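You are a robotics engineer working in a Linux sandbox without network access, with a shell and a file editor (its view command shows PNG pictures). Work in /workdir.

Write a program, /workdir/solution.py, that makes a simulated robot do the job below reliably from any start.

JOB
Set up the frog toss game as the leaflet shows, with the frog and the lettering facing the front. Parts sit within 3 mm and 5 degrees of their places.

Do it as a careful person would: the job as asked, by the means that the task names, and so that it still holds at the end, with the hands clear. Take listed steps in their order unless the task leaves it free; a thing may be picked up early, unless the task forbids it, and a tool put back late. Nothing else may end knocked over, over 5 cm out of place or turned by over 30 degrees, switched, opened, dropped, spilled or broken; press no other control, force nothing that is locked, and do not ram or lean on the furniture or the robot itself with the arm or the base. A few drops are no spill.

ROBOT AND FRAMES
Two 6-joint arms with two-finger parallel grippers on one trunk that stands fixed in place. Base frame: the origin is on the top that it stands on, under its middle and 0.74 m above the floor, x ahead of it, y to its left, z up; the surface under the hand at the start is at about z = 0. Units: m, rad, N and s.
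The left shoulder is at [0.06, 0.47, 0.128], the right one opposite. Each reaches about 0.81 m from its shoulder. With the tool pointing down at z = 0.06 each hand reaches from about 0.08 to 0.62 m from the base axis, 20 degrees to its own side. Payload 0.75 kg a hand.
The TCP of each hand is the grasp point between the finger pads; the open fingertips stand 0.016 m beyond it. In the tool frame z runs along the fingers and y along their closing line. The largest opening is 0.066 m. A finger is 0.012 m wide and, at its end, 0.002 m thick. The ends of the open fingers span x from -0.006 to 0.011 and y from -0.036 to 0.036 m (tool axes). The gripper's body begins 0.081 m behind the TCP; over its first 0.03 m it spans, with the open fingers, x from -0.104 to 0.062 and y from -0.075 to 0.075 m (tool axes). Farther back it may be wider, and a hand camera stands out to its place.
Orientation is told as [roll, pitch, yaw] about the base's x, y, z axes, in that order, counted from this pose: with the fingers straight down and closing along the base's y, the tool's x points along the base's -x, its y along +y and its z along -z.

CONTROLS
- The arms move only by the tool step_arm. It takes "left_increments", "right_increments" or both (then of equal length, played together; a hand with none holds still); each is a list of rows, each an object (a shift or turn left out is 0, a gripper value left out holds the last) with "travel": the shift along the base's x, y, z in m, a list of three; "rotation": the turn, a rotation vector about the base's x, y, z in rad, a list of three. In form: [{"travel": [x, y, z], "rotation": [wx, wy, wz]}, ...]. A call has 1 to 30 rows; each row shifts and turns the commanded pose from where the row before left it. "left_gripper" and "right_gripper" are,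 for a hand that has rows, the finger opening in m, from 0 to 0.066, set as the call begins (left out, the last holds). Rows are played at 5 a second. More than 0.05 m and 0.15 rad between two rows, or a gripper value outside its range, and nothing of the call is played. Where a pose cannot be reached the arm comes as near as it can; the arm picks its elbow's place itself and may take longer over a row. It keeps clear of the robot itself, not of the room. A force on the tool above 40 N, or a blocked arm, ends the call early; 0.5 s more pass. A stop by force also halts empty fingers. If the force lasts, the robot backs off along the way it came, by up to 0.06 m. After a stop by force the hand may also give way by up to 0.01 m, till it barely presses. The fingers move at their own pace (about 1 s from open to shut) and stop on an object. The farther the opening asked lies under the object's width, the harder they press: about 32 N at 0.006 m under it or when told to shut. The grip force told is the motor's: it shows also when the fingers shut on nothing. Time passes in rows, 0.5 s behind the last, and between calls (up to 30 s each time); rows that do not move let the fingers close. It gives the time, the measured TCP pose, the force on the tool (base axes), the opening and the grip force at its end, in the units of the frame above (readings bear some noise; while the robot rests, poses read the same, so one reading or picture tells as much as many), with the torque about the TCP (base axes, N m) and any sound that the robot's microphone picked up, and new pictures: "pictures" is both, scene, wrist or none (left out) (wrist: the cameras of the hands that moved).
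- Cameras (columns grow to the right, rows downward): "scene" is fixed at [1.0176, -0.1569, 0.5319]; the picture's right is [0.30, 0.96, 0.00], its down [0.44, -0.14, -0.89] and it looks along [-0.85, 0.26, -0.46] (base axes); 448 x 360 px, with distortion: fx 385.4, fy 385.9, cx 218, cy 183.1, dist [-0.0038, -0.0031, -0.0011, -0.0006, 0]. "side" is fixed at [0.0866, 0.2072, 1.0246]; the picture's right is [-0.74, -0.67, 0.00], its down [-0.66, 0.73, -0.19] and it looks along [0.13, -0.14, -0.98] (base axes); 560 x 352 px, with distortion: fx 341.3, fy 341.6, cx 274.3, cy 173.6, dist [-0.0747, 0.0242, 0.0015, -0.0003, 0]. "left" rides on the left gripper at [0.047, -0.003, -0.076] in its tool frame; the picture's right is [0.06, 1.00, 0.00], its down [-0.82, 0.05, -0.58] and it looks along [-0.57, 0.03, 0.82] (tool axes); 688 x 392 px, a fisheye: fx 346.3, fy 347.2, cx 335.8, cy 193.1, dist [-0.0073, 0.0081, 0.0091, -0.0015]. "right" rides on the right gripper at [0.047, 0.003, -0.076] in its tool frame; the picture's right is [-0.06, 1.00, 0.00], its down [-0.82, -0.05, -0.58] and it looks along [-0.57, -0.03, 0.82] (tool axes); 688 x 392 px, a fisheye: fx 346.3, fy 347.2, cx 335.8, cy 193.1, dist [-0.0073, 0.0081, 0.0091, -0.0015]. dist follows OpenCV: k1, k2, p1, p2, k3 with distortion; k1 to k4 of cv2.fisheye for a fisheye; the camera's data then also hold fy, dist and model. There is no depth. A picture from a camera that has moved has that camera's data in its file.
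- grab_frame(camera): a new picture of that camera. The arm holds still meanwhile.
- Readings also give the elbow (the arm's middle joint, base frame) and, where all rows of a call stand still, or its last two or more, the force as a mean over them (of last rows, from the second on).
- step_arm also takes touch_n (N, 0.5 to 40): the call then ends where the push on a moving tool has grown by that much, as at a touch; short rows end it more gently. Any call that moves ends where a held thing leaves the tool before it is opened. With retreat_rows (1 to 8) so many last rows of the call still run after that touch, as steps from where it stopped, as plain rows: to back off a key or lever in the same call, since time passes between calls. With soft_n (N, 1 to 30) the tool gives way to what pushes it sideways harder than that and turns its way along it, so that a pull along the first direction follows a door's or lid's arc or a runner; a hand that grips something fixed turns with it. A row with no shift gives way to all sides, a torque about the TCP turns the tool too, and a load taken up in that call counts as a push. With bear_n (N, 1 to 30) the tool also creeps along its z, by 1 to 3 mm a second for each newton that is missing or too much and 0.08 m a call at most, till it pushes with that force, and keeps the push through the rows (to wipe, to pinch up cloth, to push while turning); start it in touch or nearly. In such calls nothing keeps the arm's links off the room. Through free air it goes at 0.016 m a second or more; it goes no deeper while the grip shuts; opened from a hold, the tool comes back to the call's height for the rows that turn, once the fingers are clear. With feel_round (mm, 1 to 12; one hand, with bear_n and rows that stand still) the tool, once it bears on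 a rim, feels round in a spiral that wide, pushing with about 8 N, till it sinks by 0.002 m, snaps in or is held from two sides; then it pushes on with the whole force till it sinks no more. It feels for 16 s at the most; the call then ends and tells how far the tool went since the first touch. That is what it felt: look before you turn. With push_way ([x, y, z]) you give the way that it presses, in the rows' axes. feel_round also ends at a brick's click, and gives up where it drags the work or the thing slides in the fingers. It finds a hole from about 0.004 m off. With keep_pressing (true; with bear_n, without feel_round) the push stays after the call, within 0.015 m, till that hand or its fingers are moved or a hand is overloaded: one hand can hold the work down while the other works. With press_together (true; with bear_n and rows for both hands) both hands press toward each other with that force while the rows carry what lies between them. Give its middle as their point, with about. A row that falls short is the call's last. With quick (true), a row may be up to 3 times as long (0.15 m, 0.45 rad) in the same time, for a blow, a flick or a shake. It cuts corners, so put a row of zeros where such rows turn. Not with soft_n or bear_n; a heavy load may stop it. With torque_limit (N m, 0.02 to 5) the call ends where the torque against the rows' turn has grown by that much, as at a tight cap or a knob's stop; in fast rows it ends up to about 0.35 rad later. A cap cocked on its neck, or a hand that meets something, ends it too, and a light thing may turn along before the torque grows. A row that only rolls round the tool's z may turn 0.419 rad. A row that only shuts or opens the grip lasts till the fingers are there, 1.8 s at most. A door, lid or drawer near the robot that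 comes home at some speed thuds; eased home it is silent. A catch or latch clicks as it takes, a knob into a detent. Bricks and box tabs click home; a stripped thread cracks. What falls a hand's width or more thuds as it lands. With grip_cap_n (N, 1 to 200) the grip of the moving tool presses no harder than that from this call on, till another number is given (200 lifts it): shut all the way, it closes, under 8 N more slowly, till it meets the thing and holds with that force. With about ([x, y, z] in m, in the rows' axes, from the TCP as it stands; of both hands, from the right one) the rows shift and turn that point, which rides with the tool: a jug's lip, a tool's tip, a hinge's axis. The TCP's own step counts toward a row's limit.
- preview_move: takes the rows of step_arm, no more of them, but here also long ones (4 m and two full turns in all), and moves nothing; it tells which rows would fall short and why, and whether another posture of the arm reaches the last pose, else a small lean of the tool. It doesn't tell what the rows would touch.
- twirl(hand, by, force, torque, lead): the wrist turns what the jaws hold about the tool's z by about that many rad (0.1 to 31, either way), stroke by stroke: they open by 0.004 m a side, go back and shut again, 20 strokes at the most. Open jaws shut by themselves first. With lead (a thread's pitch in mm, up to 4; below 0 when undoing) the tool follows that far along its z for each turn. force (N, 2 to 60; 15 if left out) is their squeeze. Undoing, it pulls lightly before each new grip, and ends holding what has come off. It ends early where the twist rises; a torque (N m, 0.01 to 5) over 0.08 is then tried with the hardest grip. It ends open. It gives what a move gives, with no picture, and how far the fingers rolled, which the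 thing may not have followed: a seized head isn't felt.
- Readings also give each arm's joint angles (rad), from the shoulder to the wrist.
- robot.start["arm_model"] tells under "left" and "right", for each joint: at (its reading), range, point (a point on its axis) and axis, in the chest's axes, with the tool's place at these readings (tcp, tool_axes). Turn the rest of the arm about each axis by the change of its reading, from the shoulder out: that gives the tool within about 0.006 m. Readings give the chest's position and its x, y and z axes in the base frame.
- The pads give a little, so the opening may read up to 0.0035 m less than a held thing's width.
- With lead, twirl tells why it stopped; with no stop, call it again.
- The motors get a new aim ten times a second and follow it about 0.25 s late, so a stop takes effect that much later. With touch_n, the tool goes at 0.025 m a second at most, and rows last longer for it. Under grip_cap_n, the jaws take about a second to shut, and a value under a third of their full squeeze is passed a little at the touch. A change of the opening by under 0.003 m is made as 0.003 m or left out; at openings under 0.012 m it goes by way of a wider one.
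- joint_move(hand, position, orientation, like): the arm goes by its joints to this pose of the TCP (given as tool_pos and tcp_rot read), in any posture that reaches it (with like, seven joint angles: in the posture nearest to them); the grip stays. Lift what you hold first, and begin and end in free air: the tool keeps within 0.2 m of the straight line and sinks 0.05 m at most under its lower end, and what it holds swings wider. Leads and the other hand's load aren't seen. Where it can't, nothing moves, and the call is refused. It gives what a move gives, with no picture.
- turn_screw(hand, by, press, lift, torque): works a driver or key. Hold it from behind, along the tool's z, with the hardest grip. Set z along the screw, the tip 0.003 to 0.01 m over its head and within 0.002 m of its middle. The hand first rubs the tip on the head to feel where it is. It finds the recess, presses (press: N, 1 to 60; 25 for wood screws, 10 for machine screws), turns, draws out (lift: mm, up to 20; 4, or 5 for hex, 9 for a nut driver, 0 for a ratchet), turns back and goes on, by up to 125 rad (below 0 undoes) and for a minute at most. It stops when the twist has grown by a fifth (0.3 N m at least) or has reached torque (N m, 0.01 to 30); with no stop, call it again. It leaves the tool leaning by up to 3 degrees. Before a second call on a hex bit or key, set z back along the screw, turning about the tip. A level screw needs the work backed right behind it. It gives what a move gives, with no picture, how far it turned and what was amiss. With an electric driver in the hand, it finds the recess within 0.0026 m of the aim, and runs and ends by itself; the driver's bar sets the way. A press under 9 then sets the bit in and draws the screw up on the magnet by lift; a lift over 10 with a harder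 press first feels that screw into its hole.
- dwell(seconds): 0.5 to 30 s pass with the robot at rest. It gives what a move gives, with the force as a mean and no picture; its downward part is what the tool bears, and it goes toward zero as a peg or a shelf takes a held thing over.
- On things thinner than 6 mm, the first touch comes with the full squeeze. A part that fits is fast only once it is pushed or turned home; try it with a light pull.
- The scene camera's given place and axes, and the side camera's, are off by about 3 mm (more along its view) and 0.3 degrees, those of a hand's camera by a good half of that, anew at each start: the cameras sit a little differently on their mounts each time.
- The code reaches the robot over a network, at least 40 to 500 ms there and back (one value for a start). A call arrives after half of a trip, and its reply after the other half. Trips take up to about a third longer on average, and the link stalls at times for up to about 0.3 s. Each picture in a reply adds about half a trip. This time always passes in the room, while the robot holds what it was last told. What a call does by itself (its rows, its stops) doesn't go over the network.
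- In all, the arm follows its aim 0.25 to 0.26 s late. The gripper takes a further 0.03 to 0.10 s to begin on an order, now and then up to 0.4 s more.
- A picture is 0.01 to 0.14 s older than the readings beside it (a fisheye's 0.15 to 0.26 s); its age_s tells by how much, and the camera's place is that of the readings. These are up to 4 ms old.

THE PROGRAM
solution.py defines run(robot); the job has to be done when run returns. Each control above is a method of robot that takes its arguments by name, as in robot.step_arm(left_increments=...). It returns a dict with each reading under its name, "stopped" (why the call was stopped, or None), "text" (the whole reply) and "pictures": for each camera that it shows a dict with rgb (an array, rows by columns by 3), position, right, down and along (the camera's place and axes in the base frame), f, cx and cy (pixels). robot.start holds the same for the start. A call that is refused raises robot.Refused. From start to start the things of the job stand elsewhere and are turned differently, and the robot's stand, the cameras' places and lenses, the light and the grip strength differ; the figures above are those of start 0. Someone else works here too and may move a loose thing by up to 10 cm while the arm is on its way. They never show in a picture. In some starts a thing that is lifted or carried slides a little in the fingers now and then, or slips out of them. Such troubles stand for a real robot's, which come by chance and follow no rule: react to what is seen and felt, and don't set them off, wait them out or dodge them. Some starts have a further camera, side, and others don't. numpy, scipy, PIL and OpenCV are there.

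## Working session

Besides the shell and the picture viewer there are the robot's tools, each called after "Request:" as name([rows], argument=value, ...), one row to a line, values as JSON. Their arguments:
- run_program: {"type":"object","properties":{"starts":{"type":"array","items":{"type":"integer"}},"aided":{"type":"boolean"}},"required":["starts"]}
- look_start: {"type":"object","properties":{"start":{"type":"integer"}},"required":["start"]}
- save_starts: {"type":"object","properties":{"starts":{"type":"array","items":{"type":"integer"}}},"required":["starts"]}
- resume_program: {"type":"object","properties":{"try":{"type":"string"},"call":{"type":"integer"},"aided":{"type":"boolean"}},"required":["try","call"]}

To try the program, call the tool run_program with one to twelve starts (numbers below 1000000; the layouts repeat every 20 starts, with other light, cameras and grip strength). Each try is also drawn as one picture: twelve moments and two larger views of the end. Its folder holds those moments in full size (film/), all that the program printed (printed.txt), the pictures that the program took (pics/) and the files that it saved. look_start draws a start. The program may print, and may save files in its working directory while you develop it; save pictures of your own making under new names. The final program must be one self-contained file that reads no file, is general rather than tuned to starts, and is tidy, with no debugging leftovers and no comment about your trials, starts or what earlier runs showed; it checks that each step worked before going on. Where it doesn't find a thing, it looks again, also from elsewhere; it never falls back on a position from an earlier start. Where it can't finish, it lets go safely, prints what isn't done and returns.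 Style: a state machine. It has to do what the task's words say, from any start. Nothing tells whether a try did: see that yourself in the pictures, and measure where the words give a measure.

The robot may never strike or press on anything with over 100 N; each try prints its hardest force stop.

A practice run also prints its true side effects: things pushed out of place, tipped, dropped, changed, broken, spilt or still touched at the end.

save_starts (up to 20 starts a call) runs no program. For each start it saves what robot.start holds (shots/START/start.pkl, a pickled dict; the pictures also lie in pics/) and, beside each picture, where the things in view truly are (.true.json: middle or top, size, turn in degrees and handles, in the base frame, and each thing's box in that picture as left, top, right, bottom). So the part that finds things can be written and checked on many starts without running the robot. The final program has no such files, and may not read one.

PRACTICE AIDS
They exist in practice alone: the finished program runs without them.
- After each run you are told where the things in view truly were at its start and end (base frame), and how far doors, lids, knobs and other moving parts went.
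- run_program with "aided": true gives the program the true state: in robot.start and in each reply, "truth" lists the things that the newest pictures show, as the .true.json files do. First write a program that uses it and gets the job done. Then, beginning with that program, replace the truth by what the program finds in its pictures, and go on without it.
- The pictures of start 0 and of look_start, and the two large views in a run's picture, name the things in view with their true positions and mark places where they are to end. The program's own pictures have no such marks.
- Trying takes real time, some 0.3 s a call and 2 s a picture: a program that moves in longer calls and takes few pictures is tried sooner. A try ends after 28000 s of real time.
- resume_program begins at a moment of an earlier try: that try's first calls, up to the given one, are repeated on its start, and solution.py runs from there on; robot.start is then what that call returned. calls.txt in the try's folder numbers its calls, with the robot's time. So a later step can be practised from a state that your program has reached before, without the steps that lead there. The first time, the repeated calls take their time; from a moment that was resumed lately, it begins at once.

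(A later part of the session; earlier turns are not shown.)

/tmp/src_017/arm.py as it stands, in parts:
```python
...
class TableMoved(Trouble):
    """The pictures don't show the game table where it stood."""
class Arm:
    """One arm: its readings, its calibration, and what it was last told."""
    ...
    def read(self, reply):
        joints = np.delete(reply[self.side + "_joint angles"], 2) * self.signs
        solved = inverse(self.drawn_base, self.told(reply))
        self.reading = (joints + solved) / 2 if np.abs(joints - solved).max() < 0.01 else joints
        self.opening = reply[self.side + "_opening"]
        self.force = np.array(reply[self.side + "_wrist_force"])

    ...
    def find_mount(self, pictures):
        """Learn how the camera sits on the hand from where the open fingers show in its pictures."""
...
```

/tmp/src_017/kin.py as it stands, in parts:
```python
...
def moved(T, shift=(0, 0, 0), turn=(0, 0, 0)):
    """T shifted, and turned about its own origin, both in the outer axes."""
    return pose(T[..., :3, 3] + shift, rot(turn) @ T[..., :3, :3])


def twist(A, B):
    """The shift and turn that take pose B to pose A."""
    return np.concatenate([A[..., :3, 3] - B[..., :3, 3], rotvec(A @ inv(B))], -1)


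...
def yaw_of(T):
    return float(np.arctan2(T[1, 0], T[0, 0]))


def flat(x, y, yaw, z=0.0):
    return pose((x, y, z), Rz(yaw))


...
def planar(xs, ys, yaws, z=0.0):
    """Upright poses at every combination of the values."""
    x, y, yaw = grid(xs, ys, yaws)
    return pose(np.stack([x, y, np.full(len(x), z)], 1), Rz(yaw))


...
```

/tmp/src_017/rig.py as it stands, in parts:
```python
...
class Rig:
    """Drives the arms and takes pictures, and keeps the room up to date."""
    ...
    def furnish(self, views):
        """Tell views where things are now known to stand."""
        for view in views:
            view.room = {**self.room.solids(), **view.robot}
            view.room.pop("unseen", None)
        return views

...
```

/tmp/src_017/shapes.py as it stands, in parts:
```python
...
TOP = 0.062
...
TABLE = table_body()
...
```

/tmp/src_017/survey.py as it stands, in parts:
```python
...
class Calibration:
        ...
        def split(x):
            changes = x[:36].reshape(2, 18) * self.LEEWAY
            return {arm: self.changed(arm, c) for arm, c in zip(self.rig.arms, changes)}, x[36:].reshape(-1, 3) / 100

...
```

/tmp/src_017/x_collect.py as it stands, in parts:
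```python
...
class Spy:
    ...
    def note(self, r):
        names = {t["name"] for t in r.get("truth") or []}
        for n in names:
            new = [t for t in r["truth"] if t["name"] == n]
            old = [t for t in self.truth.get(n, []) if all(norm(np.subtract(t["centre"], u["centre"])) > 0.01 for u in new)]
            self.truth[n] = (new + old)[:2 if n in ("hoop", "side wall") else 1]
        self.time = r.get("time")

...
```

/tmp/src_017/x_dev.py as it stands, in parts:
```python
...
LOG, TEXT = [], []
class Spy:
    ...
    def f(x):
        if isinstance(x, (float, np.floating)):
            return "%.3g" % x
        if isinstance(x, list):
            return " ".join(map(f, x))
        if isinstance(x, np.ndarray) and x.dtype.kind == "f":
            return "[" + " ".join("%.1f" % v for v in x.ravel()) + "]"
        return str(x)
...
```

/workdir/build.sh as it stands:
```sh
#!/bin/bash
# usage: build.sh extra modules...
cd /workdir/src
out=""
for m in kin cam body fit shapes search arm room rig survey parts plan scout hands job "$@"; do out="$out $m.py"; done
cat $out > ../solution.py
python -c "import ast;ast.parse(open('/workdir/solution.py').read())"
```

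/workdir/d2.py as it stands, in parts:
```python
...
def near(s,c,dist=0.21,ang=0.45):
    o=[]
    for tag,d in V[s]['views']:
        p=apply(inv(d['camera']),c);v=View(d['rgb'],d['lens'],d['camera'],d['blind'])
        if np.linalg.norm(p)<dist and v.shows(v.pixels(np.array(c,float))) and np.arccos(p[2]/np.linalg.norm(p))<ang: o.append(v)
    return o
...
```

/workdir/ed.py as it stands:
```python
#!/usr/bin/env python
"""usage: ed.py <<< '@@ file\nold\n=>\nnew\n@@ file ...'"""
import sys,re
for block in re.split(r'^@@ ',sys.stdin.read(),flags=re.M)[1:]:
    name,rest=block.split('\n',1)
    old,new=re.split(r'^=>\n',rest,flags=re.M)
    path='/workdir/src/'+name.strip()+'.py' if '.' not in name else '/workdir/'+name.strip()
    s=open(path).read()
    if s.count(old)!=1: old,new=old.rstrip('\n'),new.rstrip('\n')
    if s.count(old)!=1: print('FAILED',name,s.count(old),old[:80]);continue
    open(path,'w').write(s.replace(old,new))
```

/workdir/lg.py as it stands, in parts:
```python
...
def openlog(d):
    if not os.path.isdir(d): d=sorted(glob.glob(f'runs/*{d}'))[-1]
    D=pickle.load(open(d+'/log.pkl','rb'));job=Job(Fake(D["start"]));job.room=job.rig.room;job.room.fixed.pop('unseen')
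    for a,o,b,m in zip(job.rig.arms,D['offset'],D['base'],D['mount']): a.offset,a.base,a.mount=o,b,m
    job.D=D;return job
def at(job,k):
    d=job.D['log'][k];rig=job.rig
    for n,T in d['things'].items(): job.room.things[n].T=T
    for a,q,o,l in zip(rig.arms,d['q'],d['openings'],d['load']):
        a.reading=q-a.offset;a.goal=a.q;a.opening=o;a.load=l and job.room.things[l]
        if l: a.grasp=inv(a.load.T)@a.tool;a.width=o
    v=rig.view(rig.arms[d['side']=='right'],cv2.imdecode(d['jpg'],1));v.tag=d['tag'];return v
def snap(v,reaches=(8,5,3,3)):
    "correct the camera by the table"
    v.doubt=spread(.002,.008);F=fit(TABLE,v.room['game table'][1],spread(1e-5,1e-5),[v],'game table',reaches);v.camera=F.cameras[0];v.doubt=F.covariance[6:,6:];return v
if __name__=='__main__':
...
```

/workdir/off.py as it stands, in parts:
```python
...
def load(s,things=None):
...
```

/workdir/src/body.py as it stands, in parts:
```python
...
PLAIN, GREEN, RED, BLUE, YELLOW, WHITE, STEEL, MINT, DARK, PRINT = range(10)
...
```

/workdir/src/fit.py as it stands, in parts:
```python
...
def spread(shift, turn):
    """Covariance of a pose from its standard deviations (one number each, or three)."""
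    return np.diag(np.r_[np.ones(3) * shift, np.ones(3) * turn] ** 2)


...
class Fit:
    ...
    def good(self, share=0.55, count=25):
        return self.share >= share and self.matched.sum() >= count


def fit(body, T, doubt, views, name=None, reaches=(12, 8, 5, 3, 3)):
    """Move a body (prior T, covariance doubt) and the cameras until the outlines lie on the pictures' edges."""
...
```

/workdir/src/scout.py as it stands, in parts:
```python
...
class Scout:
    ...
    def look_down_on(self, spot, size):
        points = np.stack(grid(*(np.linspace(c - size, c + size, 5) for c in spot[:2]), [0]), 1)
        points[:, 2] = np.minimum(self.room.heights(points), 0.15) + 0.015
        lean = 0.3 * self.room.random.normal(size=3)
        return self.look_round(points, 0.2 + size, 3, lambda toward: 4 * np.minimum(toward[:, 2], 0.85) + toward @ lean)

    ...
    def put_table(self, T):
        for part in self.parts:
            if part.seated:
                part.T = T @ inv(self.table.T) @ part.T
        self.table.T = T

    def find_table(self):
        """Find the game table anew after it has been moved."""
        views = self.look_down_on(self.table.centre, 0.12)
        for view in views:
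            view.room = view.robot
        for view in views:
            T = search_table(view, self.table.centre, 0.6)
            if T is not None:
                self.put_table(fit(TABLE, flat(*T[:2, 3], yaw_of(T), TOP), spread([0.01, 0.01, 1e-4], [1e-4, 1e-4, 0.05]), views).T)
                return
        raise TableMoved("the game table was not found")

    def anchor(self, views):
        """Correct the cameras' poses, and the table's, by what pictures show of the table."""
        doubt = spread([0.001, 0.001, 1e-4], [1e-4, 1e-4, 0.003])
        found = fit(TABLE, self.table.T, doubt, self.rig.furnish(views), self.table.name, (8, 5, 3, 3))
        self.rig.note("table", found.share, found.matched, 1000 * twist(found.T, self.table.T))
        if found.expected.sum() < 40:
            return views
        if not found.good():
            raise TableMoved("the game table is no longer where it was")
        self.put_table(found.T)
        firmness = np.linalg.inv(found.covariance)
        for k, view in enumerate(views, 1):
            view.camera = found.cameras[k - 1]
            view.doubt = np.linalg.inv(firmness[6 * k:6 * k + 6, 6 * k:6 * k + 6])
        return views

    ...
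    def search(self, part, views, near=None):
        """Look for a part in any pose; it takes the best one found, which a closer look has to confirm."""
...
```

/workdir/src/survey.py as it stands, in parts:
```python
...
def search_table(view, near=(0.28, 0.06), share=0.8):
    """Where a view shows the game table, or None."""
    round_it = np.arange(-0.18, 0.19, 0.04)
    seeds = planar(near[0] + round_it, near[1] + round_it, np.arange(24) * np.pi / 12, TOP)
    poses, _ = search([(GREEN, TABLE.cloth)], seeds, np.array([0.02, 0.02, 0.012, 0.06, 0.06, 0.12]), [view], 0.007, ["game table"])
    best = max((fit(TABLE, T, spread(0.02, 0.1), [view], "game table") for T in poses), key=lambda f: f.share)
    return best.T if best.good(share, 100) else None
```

```bash
cd /workdir && ./ed.py <<'E'
@@ survey
        found = search_table(view)
        if found is None:
            return
        view.doubt = spread(0.01, 0.03)
        found = fit(TABLE, found, spread(1e-5, 1e-5), [view], reaches=(3, 3))
=>
        guesses = table_guesses(view, flat(0.28, 0.06, 0), np.arange(24))
        found = max((fit(TABLE, T, spread(0.02, 0.1), [view]) for T in guesses), key=lambda result: result.share)
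        if not found.good(0.8, 100):
            return
        view.doubt = spread(0.01, 0.03)
        found = fit(TABLE, found.T, spread(1e-5, 1e-5), [view], reaches=(3, 3))
@@ survey
def search_table(view, near=(0.28, 0.06), share=0.8):
    """Where a view shows the game table, or None."""
    round_it = np.arange(-0.18, 0.19, 0.04)
    seeds = planar(near[0] + round_it, near[1] + round_it, np.arange(24) * np.pi / 12, TOP)
    poses, _ = search([(GREEN, TABLE.cloth)], seeds, np.array([0.02, 0.02, 0.012, 0.06, 0.06, 0.12]), [view], 0.007, ["game table"])
    best = max((fit(TABLE, T, spread(0.02, 0.1), [view], "game table") for T in poses), key=lambda f: f.share)
    return best.T if best.good(share, 100) else None
=>
def table_guesses(view, near, turns):
    """Poses where the table's top would cover the green in a view, round a pose and turned from it in steps of 15 degrees."""
    round_it = np.arange(-0.18, 0.19, 0.04)
    seeds = planar(near[0, 3] + round_it, near[1, 3] + round_it, yaw_of(near) + turns * np.pi / 12, TOP)
    view.room = view.robot
    return search([(GREEN, TABLE.cloth)], seeds, np.array([0.02, 0.02, 0.012, 0.06, 0.06, 0.12]), [view], 0.007)[0]
@@ survey
        view.room, view.doubt = view.robot, spread(1e-5, 1e-5)
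=>
        view.doubt = spread(1e-5, 1e-5)
@@ scout
        views = self.look_down_on(self.table.centre, 0.12)
        for view in views:
            view.room = view.robot
        for view in views:
            T = search_table(view, self.table.centre, 0.6)
            if T is not None:
                self.put_table(fit(TABLE, flat(*T[:2, 3], yaw_of(T), TOP), spread([0.01, 0.01, 1e-4], [1e-4, 1e-4, 0.05]), views).T)
                return
        raise TableMoved("the game table was not found")
=>
        views, was, found = self.look_down_on(self.table.centre, 0.12), self.table.T, []
        for T in [was] + [T for view in views for T in table_guesses(view, was, np.arange(-4, 5))[:3]]:
            self.put_table(flat(*T[:2, 3], yaw_of(T), TOP))
            found.append(fit(TABLE, self.table.T, spread([0.01, 0.01, 1e-4], [1e-4, 1e-4, 0.05]), self.rig.furnish(views),
                             self.table.name, (20, 12, 8, 5, 3, 3)))
        best = max(found, key=lambda result: result.merit)
        self.rig.note("find table", [f.share for f in found], best.matched, 1000 * twist(best.T, was))
        self.put_table(best.T if best.good(0.6, 100) else was)
        if not best.good(0.6, 100):
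            raise TableMoved("the game table was not found")
@@ scout
        if not found.good():
            raise TableMoved("the game table is no longer where it was")
=>
        if not found.good(0.4, 16):
            raise TableMoved("the game table is no longer where it was")
E
cat > t5.py <<'E'
from lg import *
Rig.note=lambda s,*a:print(*[np.round(x,2) if not isinstance(x,str) else x for x in a])
job=openlog('017_start10');rg=np.random.default_rng(0)
for k in (161,164,167,170,173,176):
    vs=[at(job,j) for j in range(k,k+3)][::-1]
    for p in job.parts[:6]: p.seated=True
    job.scout.look_down_on=lambda *a:vs
    if k>164: d=np.r_[rg.uniform(-.07,.07,2),0,0,0,rg.uniform(-.5,.5)];job.scout.put_table(moved(job.table.T,d[:3],d[3:]));print((1e3*d).round())
    t=time.time()
    try: job.scout.find_table()
    except Trouble as e: print(e)
    print(time.time()-t)
E
OMP_NUM_THREADS=1 python t5.py
```

```text
find table [0.91 0.74 0.19 0.16 0.84 0.1  0.1  0.16 0.06 0.18] [158 140 147] [-0.04  0.18 -0.05 -0.02  0.06 -2.13]
2.448639154434204
find table [0.8  0.76 0.16 0.11 0.74 0.06 0.09 0.83 0.12 0.08] [141 136 162] [ -7.58  -5.01  -0.03  -0.02   0.06 -50.12]
1.9383611679077148
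[  19.  -32.    0.    0.    0. -459.]
find table [0.08 0.89 0.13 0.07 0.78 0.08 0.09 0.93 0.26 0.06] [133 141 174] [-27.28  26.44  -0.05  -0.     0.06 409.43]
2.004812240600586
[-68.  44.   0.   0.   0. 413.]
find table [0.14 0.76 0.16 0.2  0.87 0.15 0.13 0.78 0.05 0.06] [166 182 133] [  59.62  -49.98   -0.04   -0.03    0.06 -462.21]
2.026867389678955
[15. 32.  0.  0.  0. 44.]
find table [0.12 0.79 0.14 0.09 0.9  0.18 0.28 0.21 0.07 0.08] [131 180 148] [-23.04 -38.21  -0.05  -0.02   0.06 -93.59]
2.056166887283325
[  61.   44.    0.    0.    0. -497.]
find table [0.06 0.91 0.26 0.13 0.85 0.1  0.12 0.79 0.17 0.07] [158 174 143] [-69.08 -50.47  -0.05   0.     0.06 447.47]
2.0135607719421387
```

```bash
cd /workdir && ./ed.py <<'E'
@@ fit
.min(initial=1), 1, 2.5) if name else 1
=>
.min(initial=1), 1, 2.5)
@@ arm
reaches=(16, 10, 6, 4, 4))
=>
reaches=(8, 6, 4, 3.4, 3.4))
@@ job
            except (Trouble, self.rig.robot.Refused, np.linalg.LinAlgError) as trouble:
=>
            except Exception as trouble:
@@ x_dev
    TEXT.append("%4.0f c%d p%d " % (SPY.time, SPY.calls, len(LOG)) + " ".join(map(f, a)))
=>
    TEXT.append("%4.0f c%d p%d " % (SPY.time, SPY.calls, len(LOG)) + " ".join(map(f, a)))
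    if a[0] == "TROUBLE" and not isinstance(a[1], (Trouble, SPY.Refused)):
        TEXT.append(traceback.format_exc())
E
cat > t6.py <<'E'
from lg import *
for s in (0,7,13):
    job=openlog('017_start%d'%s);L=job.D['log']
    for a in job.rig.arms:
        m=a.mount;b=Arm(a.side,job.D['start']);b.find_mount([job.D['start']['pictures'][a.side]['rgb']]);m1=b.mount;b.find_mount([cv2.imdecode(d['jpg'],1) for d in L[1:14] if d['side']==a.side and 'calib' in d['tag']])
        print(s,a.side,(1e3*twist(m1,m)).round(1),(1e3*twist(b.mount,m)).round(1))
E
OMP_NUM_THREADS=1 python t6.py; ./build.sh x_dev x_drop
```

```text
0 left [1.  0.3 0.3 2.6 1.1 1.9] [ 0.8 -0.1  0.2  0.2  3.  -0. ]
0 right [ 0.7 -0.3  0.4  0.7  1.9  0. ] [ 0.7 -0.2  0.3  1.3  2.4  0.1]
7 left [ 0.4 -0.2  0.3 -1.7  3.6  1.1] [ 0.4 -0.3  0.3 -2.8  4.2 -0. ]
7 right [ 0.8 -0.3  0.5 -0.8 -0.1 -0.9] [ 0.8 -0.2  0.3 -0.2  0.9 -0.2]
13 left [ 0.7 -0.3  0.5 -2.   1.3 -0.2] [ 0.6 -0.3  0.3 -2.4  2.5  0.1]
13 right [ 1.1 -0.2  0.2 -0.3  0.3  0.3] [ 1.  -0.1  0.2  0.5  1.6  0.1]
```

```bash
cd /workdir && mkdir -p /tmp/old && cat > t7.py <<'E'
import sys,pickle,numpy as np
def mods(d):
    g={};exec(''.join(open(d+'/'+f+'.py').read() for f in 'kin cam body fit shapes search arm'.split()),g);return g
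A,B=mods('/tmp/src_017'),mods('/workdir/src')
for s in range(0,20,3):
    S=pickle.load(open(f'shots/{s}/start.pkl','rb'))
    for side in ('left','right'):
        r=[]
        for g in (A,B):
            a=g['Arm'](side,S);m=a.mount;a.find_mount([S['pictures'][side]['rgb']]);r.append(a.mount)
        print(s,side,(1e3*A['twist'](r[0],m)).round(1),(1e3*A['twist'](r[1],r[0])).round(2))
E
OMP_NUM_THREADS=1 python t7.py
```

```text
0 left [ 0.4  1.  -1.9 -2.1  1.1 -2.1] [0. 0. 0. 0. 0. 0.]
0 right [-0.   1.1  0.5 -1.2 -0.8  2.9] [0. 0. 0. 0. 0. 0.]
3 left [ 4.1  0.1 -1.2 -1.1 -0.  -0.8] [0. 0. 0. 0. 0. 0.]
3 right [ 3.   0.1 -2.   0.8  3.7 -1. ] [0. 0. 0. 0. 0. 0.]
6 left [ 3.5 -1.8 -2.9 -1.6  1.5 -1.4] [0. 0. 0. 0. 0. 0.]
6 right [-2.1 -0.3  5.3 -0.1 -1.9  1. ] [0. 0. 0. 0. 0. 0.]
9 left [ 2.4  0.3 -2.5 -2.8  0.3  0.2] [0. 0. 0. 0. 0. 0.]
9 right [ 0.6  0.3 -0.2 -0.1 -1.4 -0.7] [0. 0. 0. 0. 0. 0.]
12 left [-0.8  2.8  2.7 -1.  -2.8 -2.6] [0. 0. 0. 0. 0. 0.]
12 right [ 0.4 -0.   1.1  2.9 -0.2 -1.2] [0. 0. 0. 0. 0. 0.]
15 left [ 1.6 -1.7 -0.6 -3.3 -2.6  0.1] [0. 0. 0. 0. 0. 0.]
15 right [ 2.2 -1.3  1.4  0.1 -4.   1.2] [0. 0. 0. 0. 0. 0.]
18 left [-1.8  0.1  3.1 -4.1 -0.1  3.3] [0. 0. 0. 0. 0. 0.]
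18 right [ 2.  -0.4 -2.9 -0.5  1.2  4.2] [0. 0. 0. 0. 0. 0.]
```

Request:
run_program(starts=[22,23,24,25], aided=true)

```text
start 22: the program ran to its end; ended at 850 s after 359 calls; force stops 0; side effects: none; picture: runs/018_start22/film.png
truly, at the start (base frame, m): game table middle [0.233, 0.064, 0.031], turned 2.0 degrees; back wall middle [0.276, 0.355, 0.083], turned 3.0 degrees; side wall middle [0.276, 0.305, 0.062], turned 3.0 degrees; side wall middle [0.279, 0.255, 0.062], turned 3.0 degrees; brass frog middle [0.348, -0.093, 0.022], turned -1.0 degrees; hoop middle [0.327, -0.278, 0.038], turned -80.0 degrees; hoop middle [0.243, -0.293, 0.038], turned -80.0 degrees; mill stand middle [0.226, -0.102, 0.02], turned 161.0 degrees; mill wheel middle [0.143, -0.266, 0.023], turned 133.0 degrees; frog game leaflet middle [0.559, 0.141, 0.133], turned -93.0 degrees; target board middle [0.231, -0.251, 0.015], turned -80.0 degrees; wall board middle [0.279, 0.305, 0.021], turned -87.0 degrees
truly, at the end (base frame, m): game table middle [0.233, 0.064, 0.031], turned 2.0 degrees; back wall middle [0.229, 0.168, 0.118], turned 2.0 degrees; side wall middle [0.107, 0.056, 0.097], turned 92.0 degrees; side wall middle [0.359, 0.066, 0.097], turned 92.0 degrees; brass frog middle [0.232, 0.107, 0.08], turned 2.0 degrees; hoop middle [0.157, 0.013, 0.077], turned 2.0 degrees; hoop middle [0.313, 0.019, 0.077], turned -178.0 degrees; mill stand middle [0.235, 0.017, 0.078], turned 2.0 degrees; mill wheel middle [0.234, 0.017, 0.098], turned -88.0 degrees; wall board middle [0.279, 0.306, 0.021], turned -87.0 degrees; target board middle [0.23, -0.251, 0.015], turned -80.0 degrees
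Trouble: the second side wall slipped out of the left hand
The frog toss game is set up.
time 849 cpu 75 calls 359 pictures 174

start 23: the program ran to its end; ended at 793 s after 379 calls; force stops 0; side effects: none; picture: runs/018_start23/film.png
truly, at the start (base frame, m): game table middle [0.33, 0.042, 0.031], turned -91.0 degrees; back wall middle [0.372, 0.363, 0.083], turned -6.0 degrees; side wall middle [0.364, 0.314, 0.062], turned -6.0 degrees; side wall middle [0.359, 0.264, 0.062], turned -6.0 degrees; brass frog middle [0.421, -0.144, 0.036], turned 175.0 degrees; hoop middle [0.411, -0.282, 0.038], turned -95.0 degrees; hoop middle [0.326, -0.275, 0.038], turned -95.0 degrees; mill stand middle [0.328, -0.189, 0.041], turned -95.0 degrees; mill wheel middle [0.235, -0.224, 0.023], turned 157.0 degrees; target board middle [0.325, -0.231, 0.015], turned -95.0 degrees; wall board middle [0.367, 0.314, 0.021], turned -96.0 degrees; frog game leaflet middle [0.659, 0.071, 0.133], turned -87.0 degrees
truly, at the end (base frame, m): game table middle [0.33, 0.042, 0.031], turned -91.0 degrees; back wall middle [0.435, 0.041, 0.118], turned -91.0 degrees; side wall middle [0.326, -0.084, 0.097], turned -1.0 degrees; side wall middle [0.329, 0.168, 0.097], turned -1.0 degrees; brass frog middle [0.373, 0.041, 0.08], turned -91.0 degrees; hoop middle [0.282, -0.035, 0.077], turned 89.0 degrees; hoop middle [0.284, 0.12, 0.077], turned 89.0 degrees; mill stand middle [0.282, 0.042, 0.078], turned 89.0 degrees; mill wheel middle [0.282, 0.041, 0.098], turned -1.0 degrees; wall board middle [0.367, 0.314, 0.021], turned -96.0 degrees; target board middle [0.325, -0.232, 0.015], turned -95.0 degrees
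Trouble: the mill stand slipped out of the right hand
Trouble: the first hoop slipped out of the right hand
Trouble: the back wall slipped out of the left hand
The frog toss game is set up.
time 793 cpu 77 calls 379 pictures 171

start 24: the program ran to its end; ended at 2137 s after 700 calls; force stops 0; side effects: none; picture: runs/018_start24/film.png
truly, at the start (base frame, m): game table middle [0.34, 0.013, 0.031], turned 93.0 degrees; back wall middle [0.37, 0.31, 0.083], turned 0.0 degrees; side wall middle [0.367, 0.26, 0.062], turned 0.0 degrees; side wall middle [0.367, 0.21, 0.062], turned 0.0 degrees; brass frog middle [0.532, -0.252, 0.021], turned 139.0 degrees; hoop middle [0.444, -0.326, 0.038], turned -89.0 degrees; hoop middle [0.359, -0.328, 0.038], turned -89.0 degrees; mill stand middle [0.376, -0.16, 0.02], turned -177.0 degrees; mill wheel middle [0.263, -0.287, 0.023], turned 119.0 degrees; target board middle [0.353, -0.285, 0.015], turned -89.0 degrees; wall board middle [0.37, 0.26, 0.021], turned -90.0 degrees; frog game leaflet middle [0.658, 0.015, 0.133], turned -87.0 degrees
truly, at the end (base frame, m): game table middle [0.34, 0.013, 0.031], turned 93.0 degrees; back wall middle [0.236, 0.008, 0.118], turned 93.0 degrees; side wall middle [0.349, -0.112, 0.097], turned -177.0 degrees; side wall middle [0.337, 0.14, 0.097], turned -177.0 degrees; brass frog middle [0.297, 0.011, 0.08], turned 94.0 degrees; hoop middle [0.392, -0.062, 0.077], turned -87.0 degrees; hoop middle [0.122, 0.088, 0.007], turned 94.0 degrees; mill stand middle [0.388, 0.016, 0.078], turned -87.0 degrees; mill wheel middle [0.388, 0.015, 0.098], turned 3.0 degrees; target board middle [0.352, -0.285, 0.015], turned -89.0 degrees; wall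 board middle [0.37, 0.26, 0.021], turned -90.0 degrees
Trouble: the mill wheel slipped out of the right hand
Trouble: the first hoop slipped out of the right hand
Trouble: the second hoop slipped out of the right hand
Trouble: the first side wall slipped out of the left hand
Trouble: the second hoop is no longer where it was
Trouble: the first hoop was not found
Trouble: the first hoop was not found
Trouble: there is no way to take the first hoop
Trouble: there is no way to take the first hoop
Trouble: there is no way to take the first hoop
Trouble: there is no way to take the first hoop
Trouble: there is no way to take the first hoop
Trouble: the first hoop is no longer where it was
Trouble: there is no way to take the first hoop
Trouble: there is no way to take the first hoop
Trouble: there is no way to take the first hoop
Not done: first hoop, second hoop
time 2136 cpu 344 calls 700 pictures 388

start 25: the program ran to its end; ended at 1101 s after 473 calls; force stops 0; side effects: none; picture: runs/018_start25/film.png
truly, at the start (base frame, m): game table middle [0.358, 0.109, 0.031], turned -89.0 degrees; back wall middle [0.37, 0.411, 0.083], turned 5.0 degrees; side wall middle [0.372, 0.361, 0.062], turned 5.0 degrees; side wall middle [0.377, 0.311, 0.062], turned 5.0 degrees; brass frog middle [0.508, -0.093, 0.021], turned -152.0 degrees; hoop middle [0.455, -0.263, 0.038], turned -94.0 degrees; hoop middle [0.37, -0.257, 0.038], turned -94.0 degrees; mill stand middle [0.371, -0.171, 0.041], turned -94.0 degrees; mill wheel middle [0.278, -0.207, 0.023], turned 161.0 degrees; target board middle [0.368, -0.213, 0.015], turned -94.0 degrees; wall board middle [0.375, 0.361, 0.021], turned -85.0 degrees; frog game leaflet middle [0.665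, 0.11, 0.133], turned -93.0 degrees
truly, at the end (base frame, m): game table middle [0.358, 0.109, 0.031], turned -89.0 degrees; back wall middle [0.462, 0.111, 0.118], turned -89.0 degrees; side wall middle [0.358, -0.017, 0.097], turned 2.0 degrees; side wall middle [0.352, 0.235, 0.097], turned 1.0 degrees; brass frog middle [0.401, 0.11, 0.08], turned -88.0 degrees; hoop middle [0.312, 0.029, 0.077], turned -89.0 degrees; hoop middle [0.308, 0.186, 0.077], turned 91.0 degrees; mill stand middle [0.31, 0.107, 0.078], turned 92.0 degrees; mill wheel middle [0.31, 0.107, 0.098], turned 2.0 degrees; wall board middle [0.375, 0.361, 0.021], turned -85.0 degrees; target board middle [0.368, -0.213, 0.015], turned -94.0 degrees
Trouble: the frog slipped out of the right hand
Trouble: the mill stand slipped out of the right hand
Trouble: the mill wheel slipped out of the right hand
Trouble: the first hoop slipped out of the right hand
Trouble: the first hoop slipped out of the right hand
The frog toss game is set up.
time 1101 cpu 108 calls 473 pictures 222
```

```bash
cd /workdir && grep -n -v " table \|probe\|above\|lettering" runs/018_start24/notes.txt | cut -c1-150 | sed -n '45,200p'
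```

```text
57: 275 c97 p45 choice right 0.0038 0.0168 5.42 [0.0 22.0 1.9] [0.0 -1.0 0.0]
58: 282 c99 p46 refit mill stand 0.695 [ 98 140 139 170] [171 208 205 203] [0.0 -0.5 -0.2 0.1 -2.3 -2.1]
59: 289 c106 p46 closed mill stand 0.000851 0.0038 0.0029 [0.3 -0.0 0.4 -0.1 -0.5 -0.1]
60: 292 c108 p47 refit mill stand 0.727 [88] [121] [0.7 0.0 -0.6 6.9 -49.6 20.0]
61: 292 c108 p47 STATE carry mill stand
62: 292 c108 p47 placing inf
63: 292 c108 p47 STATE offer mill stand
64: 310 c111 p47 STATE find mill stand
65: 322 c114 p50 refit mill stand 0.81 [125 183 219] [217 205 229] [-0.9 -0.1 -0.4 -8.7 14.9 47.3]
66: 322 c114 p50 placing inf
67: 322 c114 p50 STATE pick mill stand
68: 322 c114 p50 choice left 0.0058 0.0258 1.54 [-28.0 0.0 16.0] [0.0 0.0 -1.0]
69: 331 c116 p51 refit mill stand 0.852 [209 125 182 220] [212 218 205 229] [0.3 -0.1 -0.5 0.5 2.4 1.5]
70: 338 c123 p51 closed mill stand 0.000941 0.0058 0.0055 [-0.4 -0.2 -0.0 -3.0 2.7 0.4]
71: 341 c126 p52 refit mill stand 0.946 [139] [147] [0.2 -0.2 0.4 3.0 -0.8 -3.7]
72: 341 c126 p52 STATE carry mill stand
73: 341 c126 p52 placing 0.751
74: 347 c127 p52 STATE insert mill stand
76: 355 c130 p55 refit mill stand 0.881 [167 129] [190 146] [0.3 -0.1 0.1 1.5 -4.4 -0.4]
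79: 358 c134 p57 refit mill stand 0.871 [175 109] [184 142] [-0.2 0.4 2.0 12.9 4.1 2.5]
82: 363 c139 p59 refit mill stand 0.887 [165 132] [187 148] [0.4 -0.2 -1.7 -6.9 -6.1 -5.1]
85: 368 c144 p61 refit mill stand 0.853 [150 134] [185 148] [-0.3 -0.2 0.3 -1.2 1.4 -0.6]
88: 371 c147 p63 refit mill stand 0.832 [145 133] [186 148] [0.5 0.2 -0.1 0.8 -1.2 1.3]
89: 371 c147 p63 down [-0.2 -0.5 0.2 -0.2 -0.7 1.1] [-15.0 -7.8 2.8] F [7.7 -8.3 9.8]
90: 371 c147 p63 STATE release mill stand
92: 374 c151 p65 refit mill stand 0.904 [187 198] [218 208] [-0.1 -0.2 -0.5 14.8 1.3 4.0]
93: 374 c151 p65 placed mill stand [0.5 0.0 0.1 -0.1 -6.5 7.0]
94: 374 c151 p65 STATE choose mill stand
95: 374 c151 p65 STATE find mill wheel
96: 388 c154 p68 refit mill wheel 0.906 [100 133 144] [126 134 156] [1.5 -0.4 -0.7 6.6 -42.5 -4.5]
97: 388 c154 p68 STATE pick mill wheel
98: 388 c154 p68 choice right 0.0275 0.0475 1.16 [0.0 0.0 7.0] [0.3 0.0 -1.0]
99: 396 c156 p69 refit mill wheel 0.926 [105 105 132 144] [109 126 134 156] [0.0 0.1 0.6 -0.4 -0.9 0.8]
100: 403 c163 p69 closed mill wheel 0.000842 0.0275 0.0268 [-0.6 0.2 -0.4 1.2 1.4 10.4]
101: 406 c165 p70 refit mill wheel 0.851 [80] [94] [0.1 -0.0 -0.0 -16.8 -8.9 2.2]
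102: 406 c165 p70 STATE carry mill wheel
103: 406 c165 p70 placing 0.62
104: 412 c167 p70 DROP mill wheel [339.7 -187.1 137.3]
105: 416 c169 p70 TROUBLE the mill wheel slipped out of the right hand
106: 416 c169 p70 STATE recover mill wheel
107: 419 c170 p70 STATE find mill wheel
108: 435 c174 p73 search mill wheel 0.841 [ 92 117 125] [362.6 -173.3 13.7] [-0.1 0.1 10.0]
109: 449 c177 p76 refit mill wheel 0.821 [110 104 102] [134 131 120] [0.1 -0.3 -0.4 1.5 -5.6 -5.5]
110: 449 c177 p76 STATE pick mill wheel
111: 449 c177 p76 choice right 0.0275 0.0475 1.49 [0.0 0.0 7.0] [0.5 0.0 -0.9]
112: 453 c179 p77 refit mill wheel 0.815 [ 94 110 109 102] [122 135 132 120] [-0.1 0.9 -0.5 -10.0 -1.7 0.8]
113: 459 c185 p77 closed mill wheel 0.000903 0.0275 0.0268 [-1.1 -0.7 -0.6 -6.3 4.6 3.2]
114: 462 c187 p78 refit mill wheel 0.903 [93] [103] [0.1 -1.1 0.7 17.5 -7.4 -1.7]
115: 462 c187 p78 STATE carry mill wheel
116: 462 c187 p78 placing 0.759
117: 467 c188 p78 STATE insert mill wheel
119: 472 c191 p81 refit mill wheel 0.899 [104  83] [106 102] [0.4 -0.5 0.8 -0.8 -0.5 -0.0]
122: 476 c195 p83 refit mill wheel 0.905 [92 88] [ 96 103] [-0.1 0.1 0.2 -0.5 -0.9 -0.3]
125: 481 c200 p85 refit mill wheel 0.895 [89 82] [98 93] [0.1 -0.3 0.0 -31.8 -3.6 -0.5]
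128: 483 c203 p87 refit mill wheel 0.876 [85 56] [90 71] [0.1 -0.0 0.2 -1.8 2.0 2.0]
129: 483 c203 p87 down [-0.6 -0.4 0.3 -0.6 -0.2 0.4] [0.8 3.8 3.2] F [9.8 11.5 2.2]
130: 483 c203 p87 STATE release mill wheel
132: 486 c207 p89 refit mill wheel 0.895 [115  90] [124 105] [-0.0 0.2 -0.1 -2.4 -3.2 -1.5]
133: 486 c207 p89 placed mill wheel [0.3 -0.6 0.3 -1.7 0.6 1.9]
134: 486 c207 p89 STATE choose mill wheel
135: 486 c207 p89 STATE find first hoop
136: 498 c210 p92 refit first hoop 0.915 [116  84 100] [128  95 105] [0.6 -0.4 1.3 -4.2 2.1 2.6]
137: 498 c210 p92 STATE pick first hoop
138: 498 c210 p92 choice right 0.014 0.034 1.37 [0.0 0.0 38.4] [-0.7 0.0 -0.7]
139: 505 c212 p93 refit first hoop 0.924 [ 62 116  97 100] [ 65 128 108 105] [0.8 -0.8 -1.9 -3.5 0.3 4.0]
140: 510 c217 p93 closed first hoop 0.000668 0.014 0.0133 [0.7 0.5 0.8 5.8 2.9 -4.9]
141: 513 c219 p94 refit first hoop 0.951 [39] [41] [-0.6 -0.4 1.0 -32.4 15.4 -5.9]
142: 513 c219 p94 STATE carry first hoop
143: 513 c219 p94 placing 1.06
144: 517 c220 p94 DROP first hoop [361.5 -329.2 201.8]
145: 520 c222 p94 TROUBLE the first hoop slipped out of the right hand
146: 520 c222 p94 STATE recover first hoop
147: 523 c223 p94 STATE find first hoop
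148: 540 c227 p97 search first hoop 0.823 [113 107 106] [331.5 -330.2 25.1] [-0.1 9.6 -2.9]
149: 552 c230 p100 refit first hoop 0.798 [ 88  80 108] [ 95 115 136] [0.2 0.0 -1.3 0.8 7.6 -2.5]
150: 552 c230 p100 STATE pick first hoop
151: 552 c230 p100 choice right 0.008 0.028 5.3 [-24.0 0.0 9.0] [0.0 -1.0 0.0]
152: 561 c232 p101 refit first hoop 0.691 [ 63  87  78 101] [130  95 115 136] [-0.0 -0.2 -0.0 -0.6 -0.7 0.0]
153: 565 c235 p101 closed first hoop 0.000655 0.008 0.0068 [0.1 -0.9 -0.4 0.3 0.9 -3.1]
154: 567 c237 p102 refit first hoop 0.953 [102] [107] [-0.0 -0.0 -0.5 9.1 12.5 -3.7]
155: 567 c237 p102 STATE carry first hoop
156: 567 c237 p102 placing inf
157: 567 c237 p102 STATE offer first hoop
158: 573 c238 p102 STATE find first hoop
159: 592 c242 p105 refit first hoop 0.659 [68 51 74] [110  84  99] [-1.8 0.8 -0.1 -13.9 -10.8 1.8]
160: 592 c242 p105 placing inf
161: 592 c242 p105 STATE pick first hoop
162: 592 c242 p105 choice left 0.014 0.034 1.16 [0.0 0.0 38.4] [-0.0 0.0 -1.0]
163: 598 c244 p106 refit first hoop 0.712 [88 71 52 73] [105 111  85  98] [-0.1 -0.1 0.1 2.6 -8.3 5.4]
164: 606 c252 p106 closed first hoop 0.000858 0.014 0.0127 [-0.0 -0.4 0.8 -4.2 0.0 -0.2]
165: 608 c255 p107 refit first hoop 0.763 [58] [76] [0.3 0.2 0.2 -10.2 13.0 -24.3]
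166: 608 c255 p107 STATE carry first hoop
167: 608 c255 p107 placing 0.519
168: 614 c256 p107 STATE insert first hoop
170: 617 c259 p110 refit first hoop 0.598 [71 42] [110  79] [-0.9 1.1 -1.2 23.8 14.7 12.7]
171: 617 c259 p110 search first hoop 0.614 [72 44] [379.6 95.3 108.6] [-0.3 -0.2 10.0]
172: 617 c259 p110 refit first hoop 0.593 [70 42] [110  79] [-0.0 -0.0 0.0 -0.1 0.0 0.3]
175: 621 c263 p112 refit first hoop 0.649 [75 47] [109  79] [-0.1 -0.1 -0.1 -5.4 -1.1 -0.3]
178: 626 c268 p114 refit first hoop 0.622 [73 42] [107  78] [-0.0 0.0 0.3 -6.0 -2.2 1.8]
181: 631 c273 p116 refit first hoop 0.61 [73 41] [108  79] [0.0 -0.9 -0.2 -10.1 -0.6 2.6]
182: 631 c273 p116 search first hoop 0.638 [75 43] [381.1 94.9 87.5] [0.1 -0.0 10.0]
183: 631 c273 p116 refit first hoop 0.616 [73 41] [108  77] [-0.0 -0.0 0.0 -1.2 0.6 -0.1]
186: 634 c276 p118 refit first hoop 0.659 [74 48] [106  79] [-0.1 0.2 0.0 8.7 7.6 -1.8]
187: 634 c276 p118 down [0.6 -0.3 0.7 0.6 -0.1 0.3] [9.2 4.8 -4.0] F [1.5 -0.8 6.2]
188: 634 c276 p118 STATE release first hoop
190: 637 c280 p120 refit first hoop 0.588 [68 66] [123 105] [-0.4 0.3 -0.5 -5.8 -0.7 -2.7]
191: 637 c280 p120 placed first hoop [0.5 0.3 0.5 9.2 4.8 -4.2]
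192: 637 c280 p120 STATE find first hoop
194: 651 c283 p123 refit first hoop 0.794 [107  87  75] [127 107 105] [0.4 0.4 -0.3 -4.9 -6.3 -2.9]
195: 651 c283 p123 STATE choose first hoop
196: 651 c283 p123 STATE find second hoop
197: 664 c286 p126 refit second hoop 0.889 [ 98  91 100] [115 105 105] [0.3 0.3 0.9 4.3 1.9 2.5]
198: 664 c286 p126 STATE pick second hoop
199: 664 c286 p126 choice right 0.014 0.034 0.939 [0.0 0.0 38.4] [-0.0 0.0 -1.0]
200: 671 c288 p127 refit second hoop 0.871 [ 82 100  91 100] [105 113 105 105] [0.4 -0.3 -0.9 -6.4 -0.8 -2.3]
201: 677 c294 p127 closed second hoop 0.000739 0.014 0.0129 [-0.7 0.1 0.3 -3.1 -3.5 -4.9]
202: 680 c296 p128 refit second hoop 0.949 [75] [79] [-0.1 -0.8 0.0 -41.1 -0.8 7.2]
203: 680 c296 p128 STATE carry second hoop
204: 680 c296 p128 placing 0.495
205: 684 c297 p128 STATE insert second hoop
207: 687 c300 p131 refit second hoop 0.791 [99 49] [111  76] [-0.1 0.8 1.1 38.0 4.0 4.2]
209: 690 c302 p131 DROP second hoop [389.3 -60.9 98.7]
210: 692 c304 p131 TROUBLE the second hoop slipped out of the right hand
211: 692 c304 p131 STATE recover second hoop
212: 696 c305 p131 STATE find second hoop
213: 716 c310 p134 search second hoop 0.611 [74 65 56] [389.9 -61.8 79.3] [1.8 -0.1 9.8]
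215: 735 c314 p137 refit second hoop 0.713 [ 95 104  57] [121 127 111] [-0.1 3.4 -2.4 186.7 7.4 0.9]
216: 735 c314 p137 STATE choose second hoop
217: 735 c314 p137 STATE find back wall
218: 753 c317 p139 refit back wall 0.909 [ 67 103] [ 80 107] [2.6 0.7 -0.4 1.1 -1.0 0.9]
221: 753 c317 p139 STATE pick back wall
222: 753 c317 p139 choice left 0.009 0.029 0.954 [0.0 0.0 105.0] [0.0 0.0 -1.0]
223: 759 c319 p140 refit back wall 0.947 [ 70  61 103] [ 70  71 106] [-0.0 -0.1 -1.6 1.8 1.1 0.9]
226: 764 c324 p140 closed back wall 0.000907 0.009 0.0085 [0.7 -0.5 1.2 -1.5 0.7 -0.5]
227: 767 c326 p141 refit back wall 0.831 [74] [89] [-7.4 0.2 -0.8 2.4 70.5 -5.7]
228: 767 c326 p141 STATE carry back wall
229: 767 c326 p141 placing 0.959
230: 777 c328 p141 STATE insert back wall
232: 780 c331 p144 refit back wall 0.994 [122  42] [122  43] [-0.9 6.8 3.7 74.1 8.3 3.4]
236: 784 c335 p146 refit back wall 0.926 [119  43] [131  44] [0.1 0.4 0.0 -1.3 -2.6 1.5]
240: 788 c340 p148 refit back wall 0.966 [126  42] [131  43] [-0.0 -0.0 0.2 -0.7 0.4 1.8]
244: 791 c343 p150 refit back wall 0.982 [127  41] [128  43] [-0.7 0.8 -0.1 8.8 4.8 -1.5]
246: 791 c343 p150 down [-0.2 1.0 -0.3 -0.2 0.8 -0.3] [-0.1 6.9 -0.9] F [5.4 -15.7 7.0]
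247: 791 c343 p150 STATE release back wall
249: 794 c347 p152 refit back wall 0.991 [122 104] [123 105] [-0.6 0.0 -0.2 0.3 2.3 -0.3]
251: 794 c347 p152 placed back wall [-1.2 -0.2 -0.5 0.2 9.2 -0.7]
252: 794 c347 p152 STATE choose back wall
253: 794 c347 p152 STATE find first side wall
254: 807 c349 p154 refit first side wall 0.879 [35 88] [41 99] [2.2 1.5 -0.6 7.5 1.6 1.4]
255: 807 c349 p154 STATE pick first side wall
256: 807 c349 p154 choice left 0.009 0.029 5.13 [12.0 0.0 42.8] [0.7 0.0 -0.7]
257: 816 c351 p155 refit first side wall 0.885 [49 35 85] [52 40 99] [0.2 -1.3 -0.4 -9.8 -1.0 3.4]
258: 822 c356 p155 closed first side wall 0.000832 0.009 0.0081 [-0.7 0.0 -0.4 3.7 4.4 -3.3]
259: 824 c358 p156 refit first side wall 0.717 [33] [46] [0.5 -0.1 -1.7 0.9 2.7 3.0]
260: 824 c358 p156 STATE carry first side wall
261: 824 c358 p156 placing inf
```

```bash
cd /workdir && for s in 22 23 25; do echo == $s; grep -A9 "TROUBLE" runs/018_start$s/notes.txt | grep -v "STATE recover" | cut -c1-140 | head -48; done
```

```text
== 22
 708 c304 p145 TROUBLE the second side wall slipped out of the left hand
 712 c305 p145 STATE find second side wall
 732 c310 p148 search second side wall 0.994 [116 116  80] [284.3 255.3 60.7] [0.0 -0.0 10.0]
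 745 c312 p150 refit second side wall 0.987 [70 81] [70 83] [-1.4 0.6 1.4 3.9 1.9 3.5]
 745 c312 p150 STATE pick second side wall
 745 c312 p150 choice left 0.009 0.029 4.62 [62.0 0.0 57.6] [0.0 0.0 -1.0]
 752 c314 p151 refit second side wall 0.99 [48 70 81] [48 70 83] [0.8 -0.3 -1.0 0.9 -0.3 -0.6]
 759 c320 p151 closed second side wall 0.000225 0.009 0.0081 [-0.6 0.4 -1.0 -0.5 2.2 0.1]
 762 c322 p152 refit second side wall 0.857 [30] [35] [-3.2 -0.3 4.6 -5.0 69.7 1.9]
== 23
 216 c76 p37 TROUBLE the mill stand slipped out of the right hand
 220 c77 p37 STATE find mill stand
 237 c82 p40 search mill stand 0.924 [209 195 193] [333.7 -186.6 39.5] [0.0 -0.0 10.0]
 249 c85 p43 refit mill stand 0.924 [205 210 227] [218 232 245] [-0.4 0.0 1.2 3.2 2.8 2.9]
 249 c85 p43 STATE pick mill stand
 249 c85 p43 choice right 0.0058 0.0258 1.52 [28.0 0.0 16.0] [0.0 0.0 -1.0]
 255 c87 p44 refit mill stand 0.927 [189 206 209 226] [200 218 232 245] [0.3 -0.4 0.2 -1.8 0.3 -1.1]
 259 c91 p44 closed mill stand 0.000387 0.0058 0.0054 [0.3 -0.2 0.9 0.5 -1.9 3.6]
 262 c93 p45 refit mill stand 0.934 [127] [136] [-0.3 -0.2 -0.3 -2.2 2.3 -4.2]
--
 385 c166 p77 TROUBLE the first hoop slipped out of the right hand
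 388 c167 p77 STATE find first hoop
 406 c172 p80 search first hoop 0.859 [89 91 95] [344.3 -7.3 93.4] [0.1 -0.0 10.0]
 423 c176 p83 table 0.977 [175 220 198] [0.3 0.3 0.0 -0.0 0.0 0.7]
 423 c176 p83 refit first hoop 0.913 [95 94 94] [104 103 103] [0.3 1.1 -2.3 -0.2 -0.6 0.8]
 423 c176 p83 STATE pick first hoop
 423 c176 p83 choice left 0.014 0.034 1.19 [0.0 0.0 38.4] [-0.3 0.0 -1.0]
 430 c178 p84 refit first hoop 0.911 [74 95 94 95] [ 84 103 103 103] [0.0 -0.0 0.0 -2.2 -2.1 -0.8]
 439 c188 p84 closed first hoop 0.000821 0.014 0.0131 [0.4 1.4 0.3 6.9 -2.6 0.2]
--
 580 c267 p118 TROUBLE the back wall slipped out of the left hand
 587 c269 p118 STATE find back wall
 601 c273 p121 search back wall 0.983 [129  86 128] [374.3 368.4 81.2] [0.0 0.1 10.0]
 614 c275 p123 refit back wall 0.978 [70 66] [72 67] [0.2 -0.4 1.5 -4.1 -2.0 -0.5]
 614 c275 p123 lettering 0.649 0 984 984
 614 c275 p123 lettering -0.577 445 597 984
 614 c275 p123 STATE pick back wall
 614 c275 p123 choice left 0.009 0.029 1.66 [0.0 0.0 105.0] [0.5 0.0 -0.9]
 621 c277 p124 refit back wall 0.959 [100  69  66] [106  71  68] [-0.2 -0.1 -0.8 0.3 -0.4 1.8]
== 25
 139 c36 p22 TROUBLE the frog slipped out of the right hand
 142 c37 p22 STATE find frog
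 155 c41 p25 search frog 0.856 [139 131 127] [490.4 -99.4 18.8] [-9.7 0.6 -2.3]
 166 c44 p28 refit frog 0.782 [ 99 113 115] [111 134 173] [-0.5 -1.0 1.5 1.3 -11.7 -1.3]
 166 c44 p28 STATE pick frog
 166 c44 p28 choice right 0.0466 0.066 5.21 [0.0 1.9 3.6] [1.0 0.0 0.3]
 169 c45 p29 refit frog 0.816 [108 101 114 117] [119 111 135 174] [0.3 -0.1 0.4 -4.6 -3.6 0.2]
 177 c52 p29 closed frog 0.00147 0.0466 0.0476 [-0.8 -1.3 1.2 -0.5 6.7 -0.1]
 180 c54 p30 refit frog 0.959 [94] [98] [-3.5 -1.8 -17.1 -2.3 6.0 -24.5]
--
 293 c108 p51 TROUBLE the mill stand slipped out of the right hand
 301 c110 p51 STATE find mill stand
 318 c114 p54 search mill stand 0.73 [168 147 158] [265.1 -167.5 47.8] [-8.6 -0.0 5.1]
 330 c117 p57 refit mill stand 0.852 [213 185 161] [216 202 238] [0.1 0.0 2.0 11.2 -0.7 -2.6]
 330 c117 p57 STATE pick mill stand
 330 c117 p57 choice right 0.018 0.038 1.98 [-28.0 0.0 27.0] [0.3 0.0 -1.0]
 341 c120 p58 refit mill stand 0.871 [122 214 181 161] [123 216 202 237] [0.3 0.4 0.1 2.0 0.5 0.4]
 346 c124 p58 closed mill stand 0.000558 0.018 0.0169 [0.4 0.6 0.1 -0.9 -2.8 5.1]
 348 c126 p59 refit mill stand 0.991 [105] [106] [-0.2 0.2 0.3 10.6 10.7 -12.9]
--
 420 c163 p75 TROUBLE the mill wheel slipped out of the right hand
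 423 c164 p75 STATE find mill wheel
 442 c169 p78 search mill wheel 0.876 [147 125  75] [284.2 -113.8 18.9] [-3.2 -0.9 9.5]
 456 c172 p81 refit mill wheel 0.909 [144 140 116] [154 156 130] [1.0 -0.0 1.0 -6.7 -0.1 2.9]
 456 c172 p81 STATE pick mill wheel
 456 c172 p81 choice left 0.0275 0.0475 1.33 [0.0 0.0 7.0] [0.0 0.0 -1.0]
 463 c174 p82 refit mill wheel 0.909 [109 145 138 116] [119 154 156 130] [-0.6 0.3 -0.8 -0.6 0.8 0.1]
 468 c178 p82 closed mill wheel 0.000961 0.0275 0.0259 [1.3 1.1 0.5 0.8 -1.3 -1.3]
 470 c180 p83 refit mill wheel 0.802 [81] [101] [-1.0 1.7 1.3 27.4 116.4 -47.4]
--
 541 c214 p101 TROUBLE the first hoop slipped out of the right hand
 544 c215 p101 STATE find first hoop
 563 c220 p104 search first hoop 0.899 [103  96 114] [367.2 -260.6 37.4] [0.1 0.0 10.0]
 575 c223 p107 refit first hoop 0.929 [113 104  98] [127 105 107] [-0.3 -0.4 0.1 -3.5 -0.3 -9.4]
 575 c223 p107 STATE pick first hoop
 575 c223 p107 choice right 0.014 0.034 1.59 [0.0 0.0 38.4] [0.7 0.0 -0.7]
 581 c225 p108 refit first hoop 0.937 [104 111 104  99] [105 127 107 107] [0.5 0.1 0.2 -3.9 -2.5 2.1]
 585 c229 p108 closed first hoop 0.000958 0.014 0.0132 [1.4 -0.0 -0.6 -2.6 0.6 -10.5]
 588 c231 p109 refit first hoop 0.756 [62] [82] [-0.7 -0.0 0.1 1.5 15.8 10.9]
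--
 596 c235 p109 TROUBLE the first hoop slipped out of the right hand
 600 c236 p109 STATE find first hoop
 617 c240 p112 search first hoop 0.833 [89 36] [378.4 -108.2 27.7] [7.3 0.0 -6.9]
 628 c243 p115 refit first hoop 0.918 [ 71 110  75] [ 89 112  78] [-0.6 -0.7 0.3 23.6 -0.6 1.7]
 628 c243 p115 STATE pick first hoop
 628 c243 p115 choice right 0.014 0.034 5.2 [24.0 0.0 8.0] [-1.0 0.0 -0.3]
 640 c246 p116 refit first hoop 0.872 [ 29  72 110  75] [ 49  89 112  78] [0.1 -0.0 0.1 2.4 -0.2 0.4]
 645 c250 p116 closed first hoop 0.000855 0.014 0.0128 [0.2 -0.2 2.0 5.5 1.9 3.7]
```

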